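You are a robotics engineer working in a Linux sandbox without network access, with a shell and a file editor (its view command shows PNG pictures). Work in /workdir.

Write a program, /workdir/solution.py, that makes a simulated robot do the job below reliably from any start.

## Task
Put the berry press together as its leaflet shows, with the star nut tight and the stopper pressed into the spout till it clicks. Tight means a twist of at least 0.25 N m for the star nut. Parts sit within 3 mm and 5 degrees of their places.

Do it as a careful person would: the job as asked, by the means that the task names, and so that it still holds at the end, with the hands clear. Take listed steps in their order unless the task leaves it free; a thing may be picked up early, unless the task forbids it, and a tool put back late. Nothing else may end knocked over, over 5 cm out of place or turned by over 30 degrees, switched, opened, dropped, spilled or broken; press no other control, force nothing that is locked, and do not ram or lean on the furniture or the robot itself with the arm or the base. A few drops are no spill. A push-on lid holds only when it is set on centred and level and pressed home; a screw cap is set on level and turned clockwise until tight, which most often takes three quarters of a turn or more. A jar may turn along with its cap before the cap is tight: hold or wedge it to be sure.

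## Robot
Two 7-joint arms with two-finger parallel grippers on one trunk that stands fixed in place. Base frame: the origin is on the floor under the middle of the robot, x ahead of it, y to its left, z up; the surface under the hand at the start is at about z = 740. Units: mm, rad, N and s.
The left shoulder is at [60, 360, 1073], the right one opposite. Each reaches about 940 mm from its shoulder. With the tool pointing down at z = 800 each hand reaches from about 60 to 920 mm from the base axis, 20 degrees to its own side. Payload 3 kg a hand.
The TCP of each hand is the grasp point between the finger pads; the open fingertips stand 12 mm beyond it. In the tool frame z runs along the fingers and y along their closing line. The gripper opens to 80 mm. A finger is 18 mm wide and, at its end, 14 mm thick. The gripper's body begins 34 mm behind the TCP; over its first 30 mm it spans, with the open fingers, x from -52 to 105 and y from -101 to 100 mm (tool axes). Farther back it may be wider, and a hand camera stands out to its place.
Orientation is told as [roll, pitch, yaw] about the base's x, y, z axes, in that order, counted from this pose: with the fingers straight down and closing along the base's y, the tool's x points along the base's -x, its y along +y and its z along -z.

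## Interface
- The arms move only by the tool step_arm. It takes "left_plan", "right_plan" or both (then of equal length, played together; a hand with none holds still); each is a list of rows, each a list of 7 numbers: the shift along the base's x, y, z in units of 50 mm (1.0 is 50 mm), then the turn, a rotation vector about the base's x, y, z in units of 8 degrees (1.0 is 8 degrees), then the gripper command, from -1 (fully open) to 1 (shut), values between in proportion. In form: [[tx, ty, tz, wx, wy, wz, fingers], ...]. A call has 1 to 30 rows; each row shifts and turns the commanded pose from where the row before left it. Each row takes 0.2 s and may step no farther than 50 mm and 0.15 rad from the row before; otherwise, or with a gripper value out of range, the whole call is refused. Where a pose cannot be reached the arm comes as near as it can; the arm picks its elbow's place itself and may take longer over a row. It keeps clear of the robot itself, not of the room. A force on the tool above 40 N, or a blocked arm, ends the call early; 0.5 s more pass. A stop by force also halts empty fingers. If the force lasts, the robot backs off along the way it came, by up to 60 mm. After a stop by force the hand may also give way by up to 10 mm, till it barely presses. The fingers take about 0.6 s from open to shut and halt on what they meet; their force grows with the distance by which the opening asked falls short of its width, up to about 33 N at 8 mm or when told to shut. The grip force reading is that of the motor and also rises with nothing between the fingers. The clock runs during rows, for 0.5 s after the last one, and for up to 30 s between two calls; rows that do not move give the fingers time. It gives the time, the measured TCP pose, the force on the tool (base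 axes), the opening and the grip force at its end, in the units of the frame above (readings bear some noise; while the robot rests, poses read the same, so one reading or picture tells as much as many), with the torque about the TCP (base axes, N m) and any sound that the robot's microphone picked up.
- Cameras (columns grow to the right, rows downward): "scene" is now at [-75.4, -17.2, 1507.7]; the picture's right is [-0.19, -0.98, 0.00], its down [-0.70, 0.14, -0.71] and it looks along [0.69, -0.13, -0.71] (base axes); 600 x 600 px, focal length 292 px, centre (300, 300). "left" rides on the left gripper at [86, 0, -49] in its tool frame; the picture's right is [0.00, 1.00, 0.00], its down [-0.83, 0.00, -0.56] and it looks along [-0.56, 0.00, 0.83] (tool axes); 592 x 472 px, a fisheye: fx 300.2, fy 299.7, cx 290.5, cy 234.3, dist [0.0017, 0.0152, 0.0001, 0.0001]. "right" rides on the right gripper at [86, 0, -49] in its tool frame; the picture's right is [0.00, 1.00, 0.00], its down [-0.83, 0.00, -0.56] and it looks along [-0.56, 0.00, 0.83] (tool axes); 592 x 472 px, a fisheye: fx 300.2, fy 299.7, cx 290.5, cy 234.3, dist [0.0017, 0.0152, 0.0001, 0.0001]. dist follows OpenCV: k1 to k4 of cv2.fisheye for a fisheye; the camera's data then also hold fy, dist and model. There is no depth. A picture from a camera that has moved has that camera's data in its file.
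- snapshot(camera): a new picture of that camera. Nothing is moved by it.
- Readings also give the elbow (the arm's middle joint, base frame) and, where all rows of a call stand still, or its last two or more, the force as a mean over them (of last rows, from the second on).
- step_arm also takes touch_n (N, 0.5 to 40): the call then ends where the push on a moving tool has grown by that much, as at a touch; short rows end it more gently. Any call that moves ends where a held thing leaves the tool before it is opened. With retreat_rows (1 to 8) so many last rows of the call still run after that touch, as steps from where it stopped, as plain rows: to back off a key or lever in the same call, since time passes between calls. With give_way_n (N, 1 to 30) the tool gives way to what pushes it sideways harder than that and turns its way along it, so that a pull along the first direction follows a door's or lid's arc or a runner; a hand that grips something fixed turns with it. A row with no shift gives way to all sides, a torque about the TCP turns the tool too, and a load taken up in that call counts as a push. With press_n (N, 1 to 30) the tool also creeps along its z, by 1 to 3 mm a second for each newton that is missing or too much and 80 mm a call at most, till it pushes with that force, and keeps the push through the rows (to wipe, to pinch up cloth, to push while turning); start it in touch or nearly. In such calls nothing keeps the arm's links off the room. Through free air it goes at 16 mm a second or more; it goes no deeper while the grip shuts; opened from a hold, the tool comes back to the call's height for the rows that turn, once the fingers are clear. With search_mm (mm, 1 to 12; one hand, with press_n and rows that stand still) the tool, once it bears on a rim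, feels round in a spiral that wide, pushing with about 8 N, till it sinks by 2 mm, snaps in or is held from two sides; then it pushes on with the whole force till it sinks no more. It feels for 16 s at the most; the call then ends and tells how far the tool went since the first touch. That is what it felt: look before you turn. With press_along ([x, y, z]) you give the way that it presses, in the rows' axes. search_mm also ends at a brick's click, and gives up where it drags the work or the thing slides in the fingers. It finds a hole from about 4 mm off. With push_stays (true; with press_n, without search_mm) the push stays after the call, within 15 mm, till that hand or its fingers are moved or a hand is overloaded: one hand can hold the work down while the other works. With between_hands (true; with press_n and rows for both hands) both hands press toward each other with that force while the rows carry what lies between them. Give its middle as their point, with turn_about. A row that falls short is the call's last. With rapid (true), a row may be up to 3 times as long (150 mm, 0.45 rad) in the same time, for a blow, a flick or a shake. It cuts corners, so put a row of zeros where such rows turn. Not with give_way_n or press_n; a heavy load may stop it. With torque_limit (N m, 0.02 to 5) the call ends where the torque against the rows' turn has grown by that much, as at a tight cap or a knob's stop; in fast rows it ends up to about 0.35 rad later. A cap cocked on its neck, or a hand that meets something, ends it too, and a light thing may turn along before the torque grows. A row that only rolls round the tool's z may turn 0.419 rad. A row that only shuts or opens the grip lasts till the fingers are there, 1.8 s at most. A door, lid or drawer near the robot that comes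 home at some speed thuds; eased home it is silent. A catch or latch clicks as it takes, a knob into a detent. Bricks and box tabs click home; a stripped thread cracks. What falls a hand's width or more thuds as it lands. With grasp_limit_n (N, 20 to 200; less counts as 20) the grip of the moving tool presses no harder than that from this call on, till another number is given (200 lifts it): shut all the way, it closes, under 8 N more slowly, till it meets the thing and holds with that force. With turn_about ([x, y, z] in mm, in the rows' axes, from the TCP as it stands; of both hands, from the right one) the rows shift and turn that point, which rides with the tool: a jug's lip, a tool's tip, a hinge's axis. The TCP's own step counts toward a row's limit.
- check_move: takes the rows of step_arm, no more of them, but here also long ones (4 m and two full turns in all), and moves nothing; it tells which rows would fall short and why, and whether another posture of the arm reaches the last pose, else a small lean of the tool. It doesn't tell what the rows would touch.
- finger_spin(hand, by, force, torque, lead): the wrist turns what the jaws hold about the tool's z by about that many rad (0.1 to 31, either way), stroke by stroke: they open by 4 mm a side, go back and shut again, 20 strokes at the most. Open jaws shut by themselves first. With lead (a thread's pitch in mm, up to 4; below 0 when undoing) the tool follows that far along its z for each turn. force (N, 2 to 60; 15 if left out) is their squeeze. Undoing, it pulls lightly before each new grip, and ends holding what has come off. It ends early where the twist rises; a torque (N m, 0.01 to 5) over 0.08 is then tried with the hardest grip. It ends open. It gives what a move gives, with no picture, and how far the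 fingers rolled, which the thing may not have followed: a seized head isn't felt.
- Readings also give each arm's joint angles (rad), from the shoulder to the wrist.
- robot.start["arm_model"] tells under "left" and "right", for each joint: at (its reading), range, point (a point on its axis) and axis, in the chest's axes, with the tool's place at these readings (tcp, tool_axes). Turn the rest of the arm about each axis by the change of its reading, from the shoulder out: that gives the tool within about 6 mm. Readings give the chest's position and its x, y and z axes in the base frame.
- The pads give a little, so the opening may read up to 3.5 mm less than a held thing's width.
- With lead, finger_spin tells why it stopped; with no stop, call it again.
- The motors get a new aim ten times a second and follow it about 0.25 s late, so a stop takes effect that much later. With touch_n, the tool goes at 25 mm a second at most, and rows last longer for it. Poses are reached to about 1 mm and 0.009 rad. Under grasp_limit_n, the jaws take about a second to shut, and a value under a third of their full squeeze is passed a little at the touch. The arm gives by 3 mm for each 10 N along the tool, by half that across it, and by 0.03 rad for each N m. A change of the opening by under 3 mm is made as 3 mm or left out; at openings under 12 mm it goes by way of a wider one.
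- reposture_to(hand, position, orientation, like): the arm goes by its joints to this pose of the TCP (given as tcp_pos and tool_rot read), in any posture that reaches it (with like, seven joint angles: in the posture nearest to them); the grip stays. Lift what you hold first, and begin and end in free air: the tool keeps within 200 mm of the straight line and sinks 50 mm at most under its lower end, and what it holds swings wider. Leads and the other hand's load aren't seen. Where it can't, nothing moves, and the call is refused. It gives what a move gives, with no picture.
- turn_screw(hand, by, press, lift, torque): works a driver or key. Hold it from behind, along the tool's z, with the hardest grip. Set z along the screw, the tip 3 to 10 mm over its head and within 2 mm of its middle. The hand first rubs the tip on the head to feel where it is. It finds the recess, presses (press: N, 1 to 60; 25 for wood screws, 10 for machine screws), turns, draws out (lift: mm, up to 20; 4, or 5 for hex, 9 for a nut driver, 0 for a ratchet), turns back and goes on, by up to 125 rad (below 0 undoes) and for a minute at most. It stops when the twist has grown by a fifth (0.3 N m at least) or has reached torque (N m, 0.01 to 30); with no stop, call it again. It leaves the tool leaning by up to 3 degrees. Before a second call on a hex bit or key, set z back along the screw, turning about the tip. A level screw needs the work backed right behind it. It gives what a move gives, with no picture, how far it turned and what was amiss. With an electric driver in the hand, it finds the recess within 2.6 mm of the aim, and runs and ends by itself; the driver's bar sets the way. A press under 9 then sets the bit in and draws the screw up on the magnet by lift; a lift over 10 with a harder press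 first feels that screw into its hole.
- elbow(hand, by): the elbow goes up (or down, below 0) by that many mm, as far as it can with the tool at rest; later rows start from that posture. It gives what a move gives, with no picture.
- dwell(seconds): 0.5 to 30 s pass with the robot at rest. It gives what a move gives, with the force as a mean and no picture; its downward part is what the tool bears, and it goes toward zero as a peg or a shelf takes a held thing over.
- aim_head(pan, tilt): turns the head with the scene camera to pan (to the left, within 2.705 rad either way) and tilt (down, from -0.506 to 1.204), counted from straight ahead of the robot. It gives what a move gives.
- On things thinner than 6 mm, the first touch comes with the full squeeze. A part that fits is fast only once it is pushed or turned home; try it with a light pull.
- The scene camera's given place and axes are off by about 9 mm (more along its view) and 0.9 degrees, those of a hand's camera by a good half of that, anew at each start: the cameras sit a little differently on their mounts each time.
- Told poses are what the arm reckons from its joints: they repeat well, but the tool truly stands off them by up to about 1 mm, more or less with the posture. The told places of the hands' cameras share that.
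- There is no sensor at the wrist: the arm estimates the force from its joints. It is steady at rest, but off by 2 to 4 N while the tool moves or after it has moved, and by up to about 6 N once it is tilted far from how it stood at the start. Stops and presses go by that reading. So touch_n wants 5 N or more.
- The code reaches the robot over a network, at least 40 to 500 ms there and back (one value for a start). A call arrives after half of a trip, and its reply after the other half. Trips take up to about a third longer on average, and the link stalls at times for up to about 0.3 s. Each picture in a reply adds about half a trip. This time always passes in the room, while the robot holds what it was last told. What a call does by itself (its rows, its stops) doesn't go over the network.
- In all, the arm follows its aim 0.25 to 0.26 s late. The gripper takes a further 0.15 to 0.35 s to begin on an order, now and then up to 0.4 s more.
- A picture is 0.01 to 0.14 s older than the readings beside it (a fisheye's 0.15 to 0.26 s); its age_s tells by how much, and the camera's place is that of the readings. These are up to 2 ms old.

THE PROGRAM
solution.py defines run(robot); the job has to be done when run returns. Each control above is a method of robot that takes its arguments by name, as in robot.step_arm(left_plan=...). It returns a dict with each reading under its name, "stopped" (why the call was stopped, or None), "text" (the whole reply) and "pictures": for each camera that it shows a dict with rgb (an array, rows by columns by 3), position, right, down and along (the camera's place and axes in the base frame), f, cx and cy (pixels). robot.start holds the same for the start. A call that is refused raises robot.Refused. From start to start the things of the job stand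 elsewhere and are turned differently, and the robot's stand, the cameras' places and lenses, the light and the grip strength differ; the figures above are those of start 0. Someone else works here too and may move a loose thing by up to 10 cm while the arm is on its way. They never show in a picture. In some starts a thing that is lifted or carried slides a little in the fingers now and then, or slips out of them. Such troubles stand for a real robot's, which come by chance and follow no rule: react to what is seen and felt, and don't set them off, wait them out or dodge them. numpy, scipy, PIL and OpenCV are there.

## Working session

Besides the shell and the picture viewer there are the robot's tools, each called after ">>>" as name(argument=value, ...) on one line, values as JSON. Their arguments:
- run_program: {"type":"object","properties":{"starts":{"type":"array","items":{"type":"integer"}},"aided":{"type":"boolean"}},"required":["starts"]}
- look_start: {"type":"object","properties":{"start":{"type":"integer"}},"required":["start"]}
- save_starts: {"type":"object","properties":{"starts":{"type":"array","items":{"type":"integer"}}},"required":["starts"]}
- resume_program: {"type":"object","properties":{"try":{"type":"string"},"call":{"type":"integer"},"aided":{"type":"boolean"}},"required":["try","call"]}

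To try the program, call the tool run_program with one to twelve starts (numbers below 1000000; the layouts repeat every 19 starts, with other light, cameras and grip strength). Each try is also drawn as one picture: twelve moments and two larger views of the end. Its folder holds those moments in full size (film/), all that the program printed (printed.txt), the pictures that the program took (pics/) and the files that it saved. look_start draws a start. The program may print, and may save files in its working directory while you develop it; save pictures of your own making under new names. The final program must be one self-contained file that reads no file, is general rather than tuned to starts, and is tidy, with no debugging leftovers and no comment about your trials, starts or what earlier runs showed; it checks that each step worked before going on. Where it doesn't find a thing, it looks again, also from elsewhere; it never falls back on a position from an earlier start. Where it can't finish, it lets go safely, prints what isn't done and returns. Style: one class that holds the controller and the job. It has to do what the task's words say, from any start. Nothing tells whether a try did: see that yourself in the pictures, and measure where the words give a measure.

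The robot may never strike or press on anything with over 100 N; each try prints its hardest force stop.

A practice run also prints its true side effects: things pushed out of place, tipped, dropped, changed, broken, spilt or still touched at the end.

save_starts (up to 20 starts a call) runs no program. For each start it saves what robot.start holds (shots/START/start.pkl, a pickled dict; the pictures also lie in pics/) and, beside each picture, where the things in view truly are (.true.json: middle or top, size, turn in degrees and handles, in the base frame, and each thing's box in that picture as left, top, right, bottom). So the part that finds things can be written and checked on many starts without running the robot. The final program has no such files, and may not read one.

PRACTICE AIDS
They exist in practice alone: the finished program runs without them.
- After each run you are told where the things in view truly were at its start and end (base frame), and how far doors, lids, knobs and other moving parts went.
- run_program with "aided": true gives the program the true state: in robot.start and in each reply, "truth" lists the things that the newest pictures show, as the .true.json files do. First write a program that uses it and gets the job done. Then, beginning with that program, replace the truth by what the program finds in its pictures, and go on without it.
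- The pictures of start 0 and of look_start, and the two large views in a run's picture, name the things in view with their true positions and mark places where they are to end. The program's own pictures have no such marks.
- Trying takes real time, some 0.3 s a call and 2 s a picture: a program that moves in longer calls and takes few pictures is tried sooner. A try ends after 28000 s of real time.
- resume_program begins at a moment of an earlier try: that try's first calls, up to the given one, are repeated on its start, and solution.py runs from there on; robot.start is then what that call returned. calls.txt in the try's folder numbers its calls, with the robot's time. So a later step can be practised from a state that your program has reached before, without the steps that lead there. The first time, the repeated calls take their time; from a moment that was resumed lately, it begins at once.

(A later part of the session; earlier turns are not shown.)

```bash
cd /workdir && ls && ls parts dev runs && wc -l parts/*.py && cat dev/mk.sh dev/dbg.py
```

```text
dev
parts
pics
runs
shots
solution.py
start0
view
dev:
ba.py
base.py
cal0.pkl
cal1.pkl
dbg.py
dims.py
geo.py
mk.sh
mont.py
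off.py
t1.py
t2.py
t3.py
t4.py
t5.py
t6.py
t7.py
u1.py
u2.py
u3.py
u4.py
vis.py

parts:
1_geometry.py
2_models.py
3_motion.py
4_vision.py
5_survey.py
6_handling.py
7_job.py

runs:
002_start0
003_start0
004_start0
005_start0
006_start0
007_start0
007_start1
007_start2
007_start3
007_start4
007_start5
007_start6
007_start7
007_start8
007_start9
008_start0
009_start0
010_start0
011_start0
012_start0
013_start0
014_start0
015_start0
016_start0
017_start0
  181 parts/1_geometry.py
  110 parts/2_models.py
  112 parts/3_motion.py
  182 parts/4_vision.py
  132 parts/5_survey.py
  166 parts/6_handling.py
  125 parts/7_job.py
 1008 total
#!/bin/sh
cd /workdir; cat parts/[1-9]_*.py > solution.py
[ "$1" = final ] || cat dev/dbg.py >> solution.py
python3 -m py_compile solution.py && rm -rf __pycache__


class Logged:
    def __init__(s, robot):
        s.r = robot; s.start = robot.start; s.Refused = robot.Refused; s.log = [('start', {}, {k: v for k, v in robot.start.items() if k != 'pictures'})]
    def __getattr__(s, name):
        def call(**kw):
            try: r = getattr(s.r, name)(**kw)
            except s.Refused as e:
                s.log.append((name, kw, {'refused': str(e)})); raise
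            q = {k: v for k, v in r.items() if k != 'pictures'}
            if name == 'snapshot': q['pictures'] = {c: {k: v for k, v in p.items() if k != 'rgb'} for c, p in r['pictures'].items()}
            s.log.append((name, kw, q)); return r
        return call


def run(robot):
    import pickle
    robot = Logged(robot)
    try: BerryPress(robot).assemble()
    finally: pickle.dump(robot.log, open('log.pkl', 'wb'))
```

```bash
cd /workdir && cat parts/1_geometry.py parts/2_models.py
```

```text
"""Puts the berry press together in the order of its leaflet.

Things are modelled as boxes and tubes. The same solids give the outlines that are fitted to the
pictures, tell what hides what, and keep the hands clear. Poses are 4 x 4 matrices in mm and rad.
"""
from types import SimpleNamespace

import cv2
import numpy as np
from scipy.spatial.transform import Rotation

DEG = np.pi / 180
UP = np.array([0.0, 0.0, 1.0])
TABLE = 740.0
HANDS = ("left", "right")
inv = np.linalg.inv
norm = np.linalg.norm


def frame(at=(0, 0, 0), turn=(0, 0, 0)):
    """A pose from a position and a rotation vector."""
    pose = np.eye(4)
    pose[:3, :3] = Rotation.from_rotvec(turn).as_matrix()
    pose[:3, 3] = at
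    return pose


def upright(x=0.0, y=0.0, z=0.0, yaw=0.0):
    return frame((x, y, z), (0, 0, yaw))


def carry(pose, points):
    return np.asarray(points) @ pose[:3, :3].T + pose[:3, 3]


def turn_of(pose):
    return Rotation.from_matrix(pose[:3, :3]).as_rotvec()


def yaw_of(pose):
    """The part of a pose's turn that is about the vertical."""
    return np.arctan2(pose[1, 0] - pose[0, 1], pose[0, 0] + pose[1, 1])


def tilt_of(pose):
    return np.arccos(np.clip(pose[2, 2], -1, 1))


def raised(pose, by):
    return frame(by * UP) @ pose


def at_least(pose, z):
    return raised(pose, max(0.0, z - pose[2, 3]))


def apart(one, other):
    return norm(one[:3, 3] - other[:3, 3])


def wrap(angle, period=2 * np.pi):
    return (angle + period / 2) % period - period / 2


def grid(xs, ys, z):
    x, y = np.meshgrid(xs, ys, indexing="ij")
    return np.stack([x, y, np.full(x.shape, z)], -1).astype(float)


def lattice(step, x=0, y=0, z=0):
    """Shifts in even steps, up to x, y and z either way."""
    axes = [step * np.arange(-(span // step), span // step + 1) for span in (x, y, z)]
    return np.stack(np.meshgrid(*axes, indexing="ij"), -1).reshape(-1, 3)


def box(x, y, z, pose=np.eye(4)):
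    """A box from its extents along the axes of a pose."""
    span = np.array([x, y, z], float)
    return SimpleNamespace(pose=pose @ frame(span.mean(1)), half=np.ptp(span, axis=1) / 2, bore=None, lobes=0)


def tube(radius, bore, z, x=0.0, y=0.0, lobes=0.0):
    """An upright tube; lobes is the height of six waves round its outside."""
    half = np.array([radius, radius, (z[1] - z[0]) / 2], float)
    return SimpleNamespace(pose=frame((x, y, np.mean(z))), half=half, bore=bore, lobes=lobes)


def placed(pose, solids):
    return [SimpleNamespace(**{**vars(solid), "pose": pose @ solid.pose}) for solid in solids]


def clearance(solids, points):
    """The distance of each point from the nearest solid, negative inside."""
    nearest = np.full(points.shape[:-1], 1e3)
    for solid in solids:
        local = carry(inv(solid.pose), points)
        gap = np.abs(local) - solid.half
        if solid.bore is not None:
            radius = np.hypot(local[..., 0], local[..., 1])
            gap[..., 0] = np.maximum(radius - solid.half[0] - solid.lobes, (solid.bore or -1e3) - radius)
            gap[..., 1] = -1e3
        nearest = np.minimum(nearest, norm(np.maximum(gap, 0), axis=-1) + np.minimum(gap.max(-1), 0))
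    return nearest


def hidden(solids, eye, points):
    """Tells which points lie behind a solid as seen from the eye."""
    covered = np.zeros(len(points), bool)
    for solid in solids:
        back = inv(solid.pose)
        start = carry(back, eye)
        ray = carry(back, points) - start + 1e-9
        half = solid.half - 0.2
        near, far = np.sort([(-half - start) / ray, (half - start) / ray], axis=0)
        enter, leave = np.maximum(near.max(1), 0), np.minimum(far.min(1), 1)
        if solid.bore is not None:
            square = (ray[:, :2] ** 2).sum(1)
            middle = -ray[:, :2] @ start[:2] / square
            miss = start[:2] @ start[:2] - middle ** 2 * square
            outer, inner = (np.sqrt(np.maximum(radius ** 2 - miss, 0) / square)
                            for radius in (half[0] - solid.lobes, solid.bore and solid.bore + 0.2))
            enter, leave = np.maximum(enter, middle - outer), np.minimum(leave, middle + outer)
            leave[(enter >= middle - inner) & (leave <= middle + inner)] = -1
        covered |= leave > enter
    return covered


def line(start, end, spacing, shade=0):
    """Edge marks along a line: rows of point, direction and shade (1 where the right is brighter)."""
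    start, way = np.array(start, float), np.subtract(end, start)
    count = max(2, round(norm(way) / spacing))
    points = start + way * (np.arange(count)[:, None] + 0.8) / (count + 0.6)
    return np.c_[points, np.tile([*way / norm(way), shade], (count, 1))]


def ring(radius, z, spacing, shade=0, x=0.0, lobes=0.0):
    """Edge marks round a level circle, counter-clockwise."""
    angle = np.linspace(0, 2 * np.pi, max(12, round(2 * np.pi * radius / spacing)), endpoint=False)
    circle = (radius + lobes * np.cos(6 * angle)) * np.exp(1j * angle)
    way = np.roll(circle, -1) - np.roll(circle, 1)
    way /= abs(way)
    ones = np.ones_like(angle)
    return np.c_[x + circle.real, circle.imag, z * ones, way.real, way.imag, 0 * ones, shade * ones]


def carry_marks(pose, marks):
    return np.c_[carry(pose, marks[:, :3]), marks[:, 3:6] @ pose[:3, :3].T, marks[:, 6]]


def outline(solids, eye, spacing):
    """Edge marks on the edges and silhouettes of solids, hidden ones included."""
    found = []
    for solid in solids:
        half, marks = solid.half, []
        if solid.bore is None:
            for axis in np.flatnonzero(half > 1.5):
                for corner in ([1, 1, 1], [1, 1, -1], [1, -1, 1], [1, -1, -1]):
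                    end = np.roll(corner, axis) * half
                    marks.append(line(end - 2 * half[axis] * np.eye(3)[axis], end, spacing))
        else:
            for z in (-half[2], half[2]):
                marks.append(ring(half[0], z, spacing, lobes=solid.lobes))
                if solid.bore:
                    marks.append(ring(solid.bore, z, spacing))
            x, y, _ = carry(inv(solid.pose), eye)
            if np.hypot(x, y) > half[0] and not solid.lobes:
                for side in (-1, 1):
                    rim = half[0] * np.exp(1j * (np.arctan2(y, x) + side * np.arccos(half[0] / np.hypot(x, y))))
                    marks.append(line((rim.real, rim.imag, -half[2]), (rim.real, rim.imag, half[2]), spacing))
        found.append(carry_marks(solid.pose, np.concatenate(marks)))
    return np.concatenate(found)


def sample(image, pixels):
    """Interpolates an image at any array of pixel positions."""
    flat = pixels.reshape(-1, 2).astype(np.float32)
    rows = np.pad(flat, ((0, 1000 - len(flat) % 1000), (0, 0))).reshape(-1, 1000, 2)
    values = cv2.remap(image, rows, None, cv2.INTER_LINEAR)
    return values.reshape(-1, *image.shape[2:])[:len(flat)].reshape(pixels.shape[:-1] + image.shape[2:])


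# Each thing stands on z = 0 of its own frame. The base's spout points along its -x.
SPOUT = -114.0
SPINDLE_TOP = 183.7
SOCKETS = [upright(yaw=k * 30 * DEG) @ upright(60, 0, 22) for k in range(12)]
SLOTS = [upright(x, y, 6) for x in (-42, 0, 42) for y in (-60, -20, 20, 60)]
SHAPES = {
    "base": [tube(5.73, 0, (40, SPINDLE_TOP)), tube(99.75, 93.6, (0, 36)), tube(72, 0, (0, 39)),
             tube(14.8, 7.55, (0, 36), x=SPOUT), box((-14, 14), (-126, 126), (0, 14))],
    "disc": [tube(49.9, 6.4, (0, 5.1)), tube(13, 6.4, (5.1, 21.1))],
    "stave": [box((-6, 6), (-11, 11), (0, 100))],
    "hoop": [tube(72.9, 56.9, (16.1, 19.1)), tube(72.9, 69, (0, 16.1))],
    "plunger": [tube(48.6, 6.4, (0, 12.5)), tube(16.9, 6.4, (12.5, 52.3))],
    "spacer": [tube(22.9, 8.4, (0, 22)), tube(18, 6.4, (2, 20))],
    "washer": [tube(17.9, 7.3, (0, 5.2))],
    "nut": [tube(24, 6.1, (11.7, 25.8), lobes=2), tube(12, 6.1, (0, 11.7))],
    "stopper": [tube(11, 0, (11.3, 24.3)), tube(9.5, 0, (24.3, 26.3)), tube(7, 0, (1.3, 11.3))],
    "rack": [box((-66.5, 66.5), (-84, 84), (0, 26.2))],
    "block": [box((-25, 25), (-29.7, 29.7), (0, 5.5)), box((-25, 25), (-11, 11), (5.5, 14.6))],
    "leaflet": [box((0, 3), (-209, 209), (0, 297), frame(turn=(0, 28 * DEG, 0))), box((0, 200), (-209, 209), (0, 3))],
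    "pumpkin": [tube(90, 0, (0, 110)), tube(25, 0, (110, 165))],
}
# Mean and spread of log brightness, log red / green and log blue / green, against the table top.
COLOURS = {
    "base": ((-0.85, -0.33, -0.03), (0.5, 0.14, 0.15)),
    "disc": ((-0.2, -0.05, 0.12), (0.6, 0.06, 0.06)),
    "stave": ((-0.35, 0.19, -0.26), (0.4, 0.07, 0.09)),
    "hoop": ((-0.2, -0.03, 0.11), (0.5, 0.05, 0.05)),
    "plunger": ((-0.22, 0.11, -0.08), (0.3, 0.045, 0.08)),
    "spacer": ((-0.93, 0.2, -0.11), (0.3, 0.09, 0.12)),
    "washer": ((-0.3, 0.18, -0.85), (0.7, 0.14, 0.3)),
    "nut": ((-0.7, 0.95, 0.05), (0.6, 0.35, 0.25)),
    "pumpkin": ((-0.7, 0.7, -0.5), (0.5, 0.2, 0.25)),
    "stopper": ((-1.5, -0.04, 0.14), (0.45, 0.12, 0.16)),
}
# Height of the TCP over a thing's foot, its distance from the thing's axis, width held, opening before.
GRIPS = {
    "disc": (22, 0, 26, 44), "stave": (102, 0, 22, 26.5), "hoop": (23, 65, 16, 34), "plunger": (52, 0, 34, 52),
    "spacer": (20, 0, 46, 64), "washer": (9.6, 0, 36, 52), "nut": (22, 0, 54, 72), "stopper": (25, 0, 22, 40),
}
# The table, the walls behind it and to its left, in the frame of the base that is bolted to it.
ROOM = [box((-250, 445), (-1500, 635), (-40, 0)), box((465, 600), (-1500, 1500), (0, 900)),
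        box((-900, 600), (690, 800), (0, 900))]
SHOULDERS = {"left": np.array([60, 360, 1073]), "right": np.array([60, -360, 1073])}
WRIST_MIDDLE, WRIST_SPAN = -0.785, 2.86
CAMERA = np.array([[0, -0.8267, -0.5627, 86], [1, 0, 0, 0], [0, -0.5627, 0.8267, -49], [0, 0, 0, 1]])
TOOL_DOWN = np.diag([-1.0, 1.0, -1.0, 1.0])


def base_marks():
    """The sharp edges on top of the base: sockets, collar, rim and spout."""
    corners = [(-6.6, -11.55, 17.5), (6.6, -11.55, 17.5), (6.6, 11.55, 17.5), (-6.6, 11.55, 17.5)]
    socket = [line(corners[k - 1], corners[k], 4.5, 1) for k in range(4)]
    socket.append(line((11.5, -17, 18.3), (11.5, 17, 18.3), 6, -1))
    marks = [carry_marks(pose, np.concatenate(socket)) for pose in SOCKETS]
    marks += [ring(99.75, 36, 5), ring(93.6, 36, 5, 1), ring(14.8, 36, 4, x=SPOUT), ring(7.55, 36, 3, 1, x=SPOUT)]
    return np.concatenate(marks)


def fingers(opening):
    """Both fingers in the tool frame: each a pad and a shank that slants outward."""
    one = [box((-9, 9), (0, 14), (-9, 12)), box((-10, 10), (-7, 7), (-34, 0), frame((0, 9, -7), (30 * DEG, 0, 0)))]
    return [solid for yaw in (0, np.pi) for solid in placed(upright(yaw=yaw) @ upright(y=opening / 2), one)]


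def gripper(opening):
    """Fingers, palm, plug, camera, its bracket and the wrist in the tool frame."""
    return fingers(opening) + [
        box((-20, 20), (-102, 102), (-62, -34)), box((-32, 32), (-102, 102), (-100, -62)),
        box((-52, -20), (-15, 15), (-75, -45)), box((-22, 22), (-21, 21), (-25, 0), CAMERA),
        box((20, 90), (-20, 20), (-100, -75)), tube(55, 0, (-270, -100))]


def skin(solids, spacing=12):
    """Points along the edges of solids."""
    return outline(solids, 1e3 * UP, spacing)[:, :3]


def tool_at(at, yaw=0.0, pitch=0.0):
    """A tool pose with the fingers down; a pitch points them forward, away from the camera."""
    return upright(*at, yaw) @ frame(turn=(0, -pitch, 0)) @ TOOL_DOWN


def winding(hand, tool):
    """The tool's yaw as the wrist has to wind for it, and the last joint's angle from its middle."""
    x, y, _ = carry(tool, -210 * UP) - SHOULDERS[hand]
    twist = wrap(yaw_of(tool @ TOOL_DOWN) - np.arctan2(y, x) - WRIST_MIDDLE)
    return twist + WRIST_MIDDLE + np.arctan2(y, x), twist


def in_reach(hand, tool):
    way = carry(tool, -210 * UP) - SHOULDERS[hand]
    along = way @ tool[:3, 2]
    span = np.hypot(along, norm(way - along * tool[:3, 2]) - 88)
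    return 180 < span < 700 and abs(winding(hand, tool)[1]) < WRIST_SPAN - 0.07


def between(hand, start, end, stride):
    """Poses along a straight line, with the wrist turning the way that its range allows."""
    ends = []
    for tool in (start, end):
        yaw = winding(hand, tool)[0]
        ends.append(np.r_[tool[:3, 3], yaw, turn_of(upright(yaw=-yaw) @ tool @ TOOL_DOWN)])
    way = ends[1] - ends[0]
    count = int(max(1, np.ceil(norm(way[:3]) / stride), np.ceil((abs(way[3]) + norm(way[4:])) / 0.14)))
    return [upright(*value[:4]) @ frame(turn=value[4:]) @ TOOL_DOWN for value in np.linspace(*ends, count + 1)[1:]]


BASE_MARKS = base_marks()
```

```bash
cd /workdir && cat parts/3_motion.py parts/4_vision.py
```

```text
class BerryPress:
    """The controller and the job. A step that goes wrong raises RuntimeError and is tried again."""

    def __init__(self, robot):
        self.robot = robot
        self.state = robot.start
        self.sounds = []
        self.aim = {hand: self.tool(hand) for hand in HANDS}
        self.opening = dict.fromkeys(HANDS, 80.0)
        self.mount = {camera: np.eye(4) for camera in (*HANDS, "scene")}
        self.light = {camera: np.full(3, 150.0) for camera in self.mount}
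        self.bench = upright(550, 0, TABLE)
        self.base = {}
        self.things = []
        self.load = None

    # ------------------------------------------------------------------ moving

    def tool(self, hand):
        turn = Rotation.from_euler("xyz", self.state[hand + "_tool_rot"]).as_rotvec()
        return frame(self.state[hand + "_tcp_pos"], turn) @ TOOL_DOWN

    def width(self, hand):
        return self.state[hand + "_gripper_width"]

    def send(self, control, **arguments):
        self.state = getattr(self.robot, control)(**arguments)
        self.sounds += [text for text in self.state["text"].splitlines() if text.startswith("heard")]

    def follow(self, hand, measured, share=1.0):
        """Draws the record of the commanded pose toward a measured one."""
        change = inv(self.aim[hand]) @ measured
        self.aim[hand] = self.aim[hand] @ frame(share * change[:3, 3], share * turn_of(change))

    def play(self, hand, poses, **options):
        """Sends the tool through poses, a row each. Tells whether it got through without a stop."""
        for first in range(0, len(poses), 30):
            rows = []
            for pose in poses[first:first + 30]:
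                shift, turn = pose[:3, 3] - self.aim[hand][:3, 3], turn_of(pose @ inv(self.aim[hand]))
                rows.append([float(value) for value in (*shift / 50, *turn / (8 * DEG), 1 - self.opening[hand] / 40)])
                self.aim[hand] = pose
            self.send("step_arm", **{hand + "_plan": rows}, **options)
            if self.state["stopped"]:
                self.follow(hand, self.tool(hand))
            self.check_load()
            if self.state["stopped"]:
                return False
        return True

    def check_load(self):
        if self.load and self.width(self.load.hand) < 0.6 * GRIPS[self.load.thing.name][2]:
            thing, self.load = self.load.thing, None
            raise RuntimeError(f"the {thing.name} slipped out of the fingers")

    def path(self, hand, corners, stride=40):
        corners = [self.aim[hand], *corners]
        return [pose for start, end in zip(corners, corners[1:]) if not np.allclose(start, end)
                for pose in between(hand, start, end, stride)]

    def move(self, hand, *corners, stride=40):
        """Goes through free air along straight lines."""
        if not self.play(hand, self.path(hand, corners, stride) + [corners[-1]]):
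            raise RuntimeError(f"the {hand} arm was stopped on its way: {self.state['stopped']}")
        if apart(self.tool(hand), corners[-1]) > 10:
            self.send("dwell", seconds=0.5)
            self.follow(hand, self.tool(hand))
            if apart(self.aim[hand], corners[-1]) > 10:
                raise RuntimeError(f"the {hand} arm fell short of its aim")

    def feel(self, hand, goal, speed, touch):
        """Goes to a pose at speed mm/s. Tells whether it got there without a push of touch newtons."""
        return self.play(hand, self.path(hand, [goal], speed / 5), touch_n=touch)

    def grip(self, hand, opening):
        self.opening[hand] = opening
        self.play(hand, [self.aim[hand]])

    def obstacles(self, *but):
        things = [thing for thing in self.things if not any(thing is other for other in but)]
        return [solid for thing in things for solid in placed(thing.pose, SHAPES[thing.name])]

    def travel(self, hand, goal):
        """Goes to a pose over whatever stands between, clear above the loose parts."""
        points, carried = skin(gripper(max(self.opening[hand], self.width(hand))), 20), None
        if self.load and self.load.hand == hand:
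            carried = self.load.thing
            points = np.r_[points, carry(self.load.pose, skin(SHAPES[carried.name]))]
        solids = self.obstacles(carried) + placed(raised(self.bench, 45), ROOM)
        for height in range(800, 1200, 15):
            start, end = at_least(self.aim[hand], height), at_least(goal, height)
            swept = np.array([carry(pose, points) for pose in [start, *between(hand, start, end, 12)]])
            if clearance(solids, swept).min() > 14:
                break
        self.move(hand, start, end, goal)

    def park(self, hand):
        rest = tool_at((360, 380 * np.sign(SHOULDERS[hand][1]), 1120))
        if apart(self.aim[hand], rest) > 20:
            self.travel(hand, rest)

    def use(self, hand):
        """Gets the other hand out of the way."""
        self.park(HANDS[hand == "left"])

    def view_of(self, hand, point, distance, yaw=0.0, pitch=0.0):
        """A picture with this point in its middle."""
        turn = tool_at((0, 0, 0), yaw, pitch)
        self.use(hand)
        self.travel(hand, frame(point - carry(turn @ CAMERA, distance * UP)) @ turn)
        return self.look(hand)

    # ------------------------------------------------------------------ pictures

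    def look(self, camera):
        """Takes a picture and prepares it for the search by colour and by edges."""
        self.send("dwell", seconds=0.5)
        picture = self.robot.snapshot(camera=camera)["pictures"][camera]
        told = np.eye(4)
        axes = np.transpose([picture["right"], picture["down"], picture["along"]])
        told[:3, :3], told[:3, 3] = Rotation.from_matrix(axes).as_matrix(), picture["position"]
        image = cv2.GaussianBlur(np.asarray(picture["rgb"], np.float32), (0, 0), 0.6)
        view = SimpleNamespace(
            camera=camera, told=told, tool=told @ inv(CAMERA),
            focal=np.array([picture["f"], picture.get("fy", picture["f"])]),
            centre=np.array([picture["cx"], picture["cy"]]),
            fisheye=picture["dist"] if picture.get("model") == "fisheye" else None)
        if camera in HANDS:
            self.follow(camera, view.tool, 0.5)
        view.mask = self.open_pixels(view, image.shape[:2])
        table = self.table_colour(view, image)
        view.image = image * np.float32(150 / table.mean())
        logs = np.log((image + 4) / (table + 4)).astype(np.float32)
        view.colour = np.dstack([logs.mean(2), logs[..., 0] - logs[..., 1], logs[..., 2] - logs[..., 1]])
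        across, down = (cv2.Sobel(view.image, -1, dx, 1 - dx) / 8 for dx in (1, 0))
        tensor = np.dstack([(across ** 2 - down ** 2).mean(2), (2 * across * down).mean(2)])
        strength = (across ** 2 + down ** 2).mean(2)
        view.grain = tensor * (view.mask / (strength + 12))[..., None]
        return view

    def open_pixels(self, view, size):
        """The pixels that show the room, not the hand itself or the corners of the lens."""
        mask = np.zeros(size, np.float32)
        mask[3:-3, 3:-3] = 1
        if view.camera in HANDS:
            rows, columns = np.indices(size)
            mask[np.hypot(columns - view.centre[0], rows - view.centre[1]) > 315] = 0
            mask[rows > 432 - 0.0006 * (columns - view.centre[0]) ** 2] = 0
            for solid in placed(view.tool, fingers(self.width(view.camera))):
                hull = cv2.convexHull(self.project(view, skin([solid], 4)).astype(np.int32))
                cv2.fillConvexPoly(mask, hull, 0)
                cv2.polylines(mask, [hull], True, 0, 11)
        return mask

    def table_colour(self, view, image):
        """The colour of the bare table top near the camera, which stands for the light."""
        points = carry(self.bench, grid(range(-200, 200, 15), range(-500, 500, 15), 0).reshape(-1, 3))
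        pixels = self.project(view, points)
        shown = sample(view.mask, pixels) > 0.9
        if shown.sum() > 100:
            nearest = np.argsort(norm(points[shown] - view.told[:3, 3], axis=1))[:900]
            colours = sample(image, pixels[shown][nearest])
            self.light[view.camera] = np.median(colours[colours.sum(1) >= np.quantile(colours.sum(1), 0.3)], axis=0)
        return self.light[view.camera]

    def eye(self, view):
        return view.told @ self.mount[view.camera]

    def project(self, view, points):
        seen = carry(inv(self.eye(view)), points)
        if view.fisheye is None:
            scale = 1 / np.maximum(seen[..., 2], 1e-3)
        else:
            radius = np.hypot(seen[..., 0], seen[..., 1]) + 1e-9
            angle = np.arctan2(radius, seen[..., 2])
            scale = angle * np.polyval([*view.fisheye[::-1], 1], angle * angle) / radius
        return view.centre + view.focal * seen[..., :2] * scale[..., None]

    # ------------------------------------------------------------------ finding things

    def marks(self, view, solids, pose, others=()):
        """The edge marks of a thing that this view can show, in the thing's frame."""
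        eye = carry(inv(pose), self.eye(view)[:3, 3])
        spacing = max(2.0, norm(eye - solids[0].pose[:3, 3]) / 70, max(solid.half.max() for solid in solids) / 25)
        if solids is SHAPES["base"]:
            marks = np.concatenate([BASE_MARKS, outline(solids[:1], eye, 6)])
        else:
            marks = outline(solids, eye, spacing)
        marks = marks[sample(view.mask, self.project(view, carry(pose, marks[:, :3]))) > 0.9]
        return marks[~hidden([*solids, *placed(inv(pose), others)], eye, marks[:, :3])]

    def likeness(self, views, solids, pose, shifts=np.zeros((1, 3)), others=()):
        """How well the pictures' edges follow a thing's outline (0 to 1), for each shift of its pose."""
        total, count = np.zeros(len(shifts)), 10
        for view in views:
            marks = carry_marks(pose, self.marks(view, solids, pose, others))
            way = self.project(view, marks[:, :3] + marks[:, 3:6]) - self.project(view, marks[:, :3])
            double = 2 * np.arctan2(way[:, 1], way[:, 0])
            grain = sample(view.grain, self.project(view, marks[:, :3] + shifts[:, None]))
            total -= grain[..., 0] @ np.cos(double) + grain[..., 1] @ np.sin(double)
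            count += len(marks)
        return total / count

    def scan(self, views, solids, poses, shifts, others=()):
        """The one of these poses, at any of these shifts, that the pictures' edges follow best."""
        scores = np.array([self.likeness(views, solids, pose, shifts, others) for pose in poses])
        best, shift = np.unravel_index(scores.argmax(), scores.shape)
        return frame(shifts[shift]) @ poses[best]

    def match(self, view, solids, pose, reach, others=()):
        """Pairs each edge mark with the picture's edge beside it, up to reach pixels away."""
        marks = self.marks(view, solids, pose, others)
        pixels = self.project(view, carry(pose, marks[:, :3]))
        along = self.project(view, carry(pose, marks[:, :3] + 0.3 * marks[:, 3:6])) - pixels
        along /= norm(along, axis=1, keepdims=True) + 1e-9
        across = np.c_[-along[:, 1], along[:, 0]]
        steps = np.arange(-reach - 1.5, reach + 1.6, 0.5)
        strips = pixels[:, None] + steps[:, None] * across[:, None]
        profile = sum(sample(view.image, strips + side * along[:, None]) for side in (-1, 0, 1)) / 3
        rise, shade = profile[:, 2:] - profile[:, :-2], marks[:, 6:]
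        slope = np.where(shade == 0, norm(rise, axis=2) / 3 ** 0.5, np.maximum(rise.mean(2) * shade, 0))
        before, peak, after = slope[:, :-2], slope[:, 1:-1], slope[:, 2:]
        merit = np.sqrt(peak) * (peak >= before) * (peak > after) * np.exp(-0.5 * (steps[2:-2] / reach) ** 2)
        best = np.arange(len(marks)), merit.argmax(1)
        offset = steps[2:-2][best[1]] + (before - after)[best] / np.minimum(4 * (before - 2 * peak + after)[best], -1e-6)
        weight = np.clip((peak[best] - 1) / 4, 0, 1) * (merit[best] > 0)
        return SimpleNamespace(view=view, points=marks[:, :3], across=across, weight=weight,
                               pixels=pixels + np.where(weight > 0, offset, 0)[:, None] * across)

    def fit(self, views, solids, pose, spread, reaches=(4, 3, 2, 1.5), others=(), pivot=None, seeds=None):
        """Fits a pose to the pictures' edges.

        spread tells how far it may shift (mm) and turn (degrees) about the pivot. With seeds, the
        pose as each view sees it alone, the camera's mount is fitted too.
        """
        pivot, camera = pose if pivot is None else pivot, views[0].camera
        spread = np.array([*spread, 8, 8, 8, 1, 1, 1] if seeds else spread, float)
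        spread *= np.resize([1, 1, 1, DEG, DEG, DEG], len(spread))
        free, state = np.flatnonzero(spread), np.zeros(len(spread))

        def pose_at(values):
            if seeds:
                self.mount[camera] = frame(values[6:9], values[9:])
            return pivot @ frame(values[:3], values[3:6]) @ inv(pivot) @ pose

        def errors(values):
            moved = pose_at(values)
            return np.concatenate([((self.project(pair.view, carry(moved, pair.points)) - pair.pixels)
                                    * pair.across).sum(1) for pair in pairs])

        for turn, reach in enumerate(reaches):
            guesses = seeds if seeds and not turn else [pose_at(state)] * len(views)
            pairs = [self.match(view, solids, guess, reach, others) for view, guess in zip(views, guesses)]
            weight, error = np.concatenate([pair.weight for pair in pairs]), errors(state)
            slopes = np.transpose([(errors(state + 0.01 * spread * np.eye(len(state))[k]) - error) / 0.01 for k in free])
            change, trust = np.zeros(len(free)), weight
            for _ in range(8):
                change = -np.linalg.solve(slopes.T @ (slopes * trust[:, None]) + np.eye(len(free)),
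                                          slopes.T @ (trust * error) + state[free] / spread[free])
                trust = weight / (1 + (3 * (error + slopes @ change) / reach) ** 2)
            state[free] += change * spread[free]
        return pose_at(state)

    def tint(self, views, name, points):
        """How much the pictures show a thing's colour at these points (0 to 1)."""
        mean, spread = COLOURS[name]
        total, count = np.zeros(points.shape[:-1]), 1e-3
        for view in views:
            pixels, ray = self.project(view, points), self.eye(view)[:3, 3] - points
            weight = (sample(view.mask, pixels) > 0.9) * (ray[..., 2] / norm(ray, axis=-1)) ** 4
            total += weight * np.exp(-0.5 * (((sample(view.colour, pixels) - mean) / spread) ** 2).sum(-1))
            count += weight
        return total / count

    def spots(self, views, name, solids, centre, reach, count=4, barred=()):
        """Places round centre where the colours look most like the thing seen from above."""
        step = 3.0
        points = carry(frame(centre), grid(*(np.arange(-span, span + 1, step) for span in reach), 0))
        top = max(solids, key=lambda solid: solid.half[0])
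        height, radius = top.pose[2, 3] + top.half[2], top.half[0]
        span = step * np.arange(-((radius + 14) // step), (radius + 14) // step + 1)
        out = norm(grid(span, span, 0), axis=-1)
        face, beside = (out < radius - 1) & (out >= (top.bore or 0)), (out > radius + 5) & (out < radius + 14)
        if (top.bore or 0) > 20:
            beside |= out < top.bore - 8
        score = cv2.filter2D(self.tint(views, name, points + height * UP), -1, face / face.sum() - beside / beside.sum())
        score[clearance(barred, points + 2 * UP) < 0.7 * radius] = 0
        found = []
        while len(found) < count and score.max() > 0.1:
            best = np.unravel_index(score.argmax(), score.shape)
            found.append((points[best], score[best]))
            score[norm(points - points[best], axis=-1) < 1.5 * radius] = 0
        return found
```

```bash
cd /workdir && cat parts/5_survey.py
```

```text
    def find(self, views, thing, centre, reach):
        """Looks for a standing part round centre. Notes its pose and tells whether it is there."""
        solids, others = SHAPES[thing.name], self.obstacles(thing)
        floor, lobed = frame(centre)[2, 3], thing.name == "nut"
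        best, barred = 0.14, self.obstacles(thing, *self.named("block"))
        for spot, tint in self.spots(views, thing.name, solids, centre, reach, 3, barred):
            near = sorted(views, key=lambda view: norm(view.told[:3, 3] - spot))[:2]
            step = max(0.8, norm(near[0].told[:3, 3] - spot) / 280)
            poses = [upright(*spot[:2], floor, yaw * DEG) for yaw in range(0, 60, 8 if lobed else 60)]
            pose = self.scan(near, solids, poses, lattice(step, 14, 14), others)
            pose = self.fit(near, solids, pose, (3, 3, 0, 0, 0, 5 * lobed), (3, 2, 1.5), others)
            likeness = self.likeness(near, solids, pose, others=others)[0]
            if likeness > 0.35 and likeness * tint > best:
                best, found = likeness * tint, pose
        if best > 0.14:
            thing.pose = found
        return best > 0.14

    # ------------------------------------------------------------------ getting to know the table

    def add(self, name, pose):
        self.things.append(SimpleNamespace(name=name, pose=pose, seated=False, slot=None))
        return self.things[-1]

    def named(self, name):
        return [thing for thing in self.things if thing.name == name]

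    def loose(self, name):
        return [thing for thing in self.named(name) if not thing.seated]

    def forget(self, thing):
        self.things = [other for other in self.things if other is not thing]

    def spot_base(self, view, reach):
        spots = self.spots([view], "base", [tube(99, 0, (0, 36))], self.bench[:3, 3], reach, 1)
        if not spots or spots[0][1] < 0.25:
            raise RuntimeError("the base of the press is not in sight")
        return spots[0][0]

    def see_base(self, view):
        """The pose of the empty base as one picture shows it."""
        spot = self.spot_base(view, (190, 190))
        poses = [upright(*spot, yaw * DEG) for yaw in range(-12, 13, 3)]
        pose = self.scan([view], SHAPES["base"], poses, lattice(2, 12, 12))
        return self.fit([view], SHAPES["base"], pose, (10, 10, 10, 1, 1, 3))

    def table_views(self, hand):
        """Two pictures that cover this hand's half of the table."""
        side = 270 * np.sign(SHOULDERS[hand][1])
        return [self.view_of(hand, carry(self.bench, (x, side, 0)), 434, pitch=-15 * DEG) for x in (-45, 195)]

    def calibrate(self, hand, views):
        """Fits the base's pose and the camera's mount to pictures of the base from several sides."""
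        self.bench = frame(self.spot_base(views[0], (190, 190)))
        middle = self.bench[:3, 3] + 40 * UP
        yaws = (55, -120, 0) if hand == "left" else (90, -90, 0)
        views = views + [self.view_of(hand, middle, 290, yaw * DEG) for yaw in yaws]
        self.travel(hand, tool_at(middle + (-95, 0, 95)))
        views.append(self.look(hand))
        seeds = [self.see_base(view) for view in views]
        start = upright(*seeds[-1][:2, 3], TABLE, yaw_of(seeds[-1]))
        pose = self.fit(views, SHAPES["base"], start, (30, 30, 0, 0, 0, 5), (2, 5, 4, 3, 2, 1.5, 1.5), seeds=seeds)
        if np.median([self.likeness([view], SHAPES["base"], pose) for view in views]) < 0.55:
            raise RuntimeError("the pictures of the base do not agree")
        self.base[hand] = self.bench = self.named("base")[0].pose = pose

    def get_ready(self):
        for hand in HANDS:
            self.move(hand, at_least(self.aim[hand], 1080))
            self.park(hand)
        self.things = []
        self.bench = frame(self.spot_base(self.look("scene"), (400, 500)))
        self.add("base", self.bench)
        views = []
        for hand in HANDS:
            views += self.table_views(hand)
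            self.calibrate(hand, views[-2:])
        self.find_furniture(views)
        self.find_parts(views)

    def whole_table(self, z=0.0):
        return carry(self.bench, (95, 0, z)), (345, 630)

    def find_furniture(self, views):
        """Finds the leaflet, the pumpkin and the rack with its staves."""
        poses = [self.bench @ upright(225, 0, 0, yaw * DEG) for yaw in range(-10, 11, 2)]
        leaflet = self.scan(views, SHAPES["leaflet"], poses, lattice(3, 45, 135), self.obstacles())
        self.add("leaflet", self.fit(views, SHAPES["leaflet"], leaflet, (5, 5, 0, 0, 0, 2)))
        for spot, _ in self.spots(views, "pumpkin", SHAPES["pumpkin"], *self.whole_table(), 1, self.obstacles()):
            self.add("pumpkin", frame(spot))
        spots = self.spots(views, "stave", [tube(80, 0, (0, 70))], *self.whole_table(), 1, self.obstacles())
        if not spots:
            raise RuntimeError("the staves are not in sight")
        near = sorted(views, key=lambda view: norm(view.told[:3, 3] - spots[0][0]))[:2]
        tops = SHAPES["rack"] + [box((-6, 6), (-11, 11), (99, 100), slot) for slot in SLOTS]
        poses = [upright(*spots[0][0], yaw * DEG) for yaw in range(-90, 90, 4)]
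        rack = self.add("rack", self.scan(near, tops, poses, lattice(3, 42, 42)))
        for slot in SLOTS:
            self.add("stave", rack.pose @ slot).slot = slot
        self.see_rack(near, 0)

    def see_rack(self, views, reach):
        """Refines the pose of the rack and the staves in it."""
        rack, staves = self.named("rack")[0], [stave for stave in self.named("stave") if stave.slot is not None]
        solids = SHAPES["rack"] + [solid for stave in staves for solid in placed(stave.slot, SHAPES["stave"])]
        others = self.obstacles(rack, *staves)
        pose = self.scan(views, solids, [rack.pose], lattice(1, reach, reach), others)
        pose = self.fit(views, solids, pose, (3, 3, 0, 0, 0, 3), (3, 2, 1.5), others)
        if self.likeness(views, solids, pose, others=others)[0] < 0.3:
            raise RuntimeError("the rack is not where it was")
        rack.pose = pose
        for stave in staves:
            stave.pose = pose @ stave.slot

    def find_parts(self, views):
        """Finds anew the parts that are still to be fitted."""
        wanted = {"hoop": 1, "disc": 1, "plunger": 1, "nut": 1, "spacer": 2, "washer": 1, "stopper": 1}
        self.things = [thing for thing in self.things if thing.seated or thing.name not in (*wanted, "block")]
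        for name, count in wanted.items():
            for _ in range(count - len(self.named(name))):
                thing = self.add(name, self.bench)
                if not self.find(views, thing, *self.whole_table(14.6 * (name == "washer"))):
                    self.forget(thing)
        for washer in self.loose("washer"):
            self.see_block(views, washer)

    def see_block(self, views, washer):
        """Finds how the block under the washer is turned."""
        self.things = [thing for thing in self.things if thing.name != "block"]
        poses = [upright(*washer.pose[:2, 3], TABLE, yaw * DEG) for yaw in range(-90, 90, 4)]
        self.add("block", self.scan(views, SHAPES["block"], poses, lattice(1, 2, 2), self.obstacles()))
```

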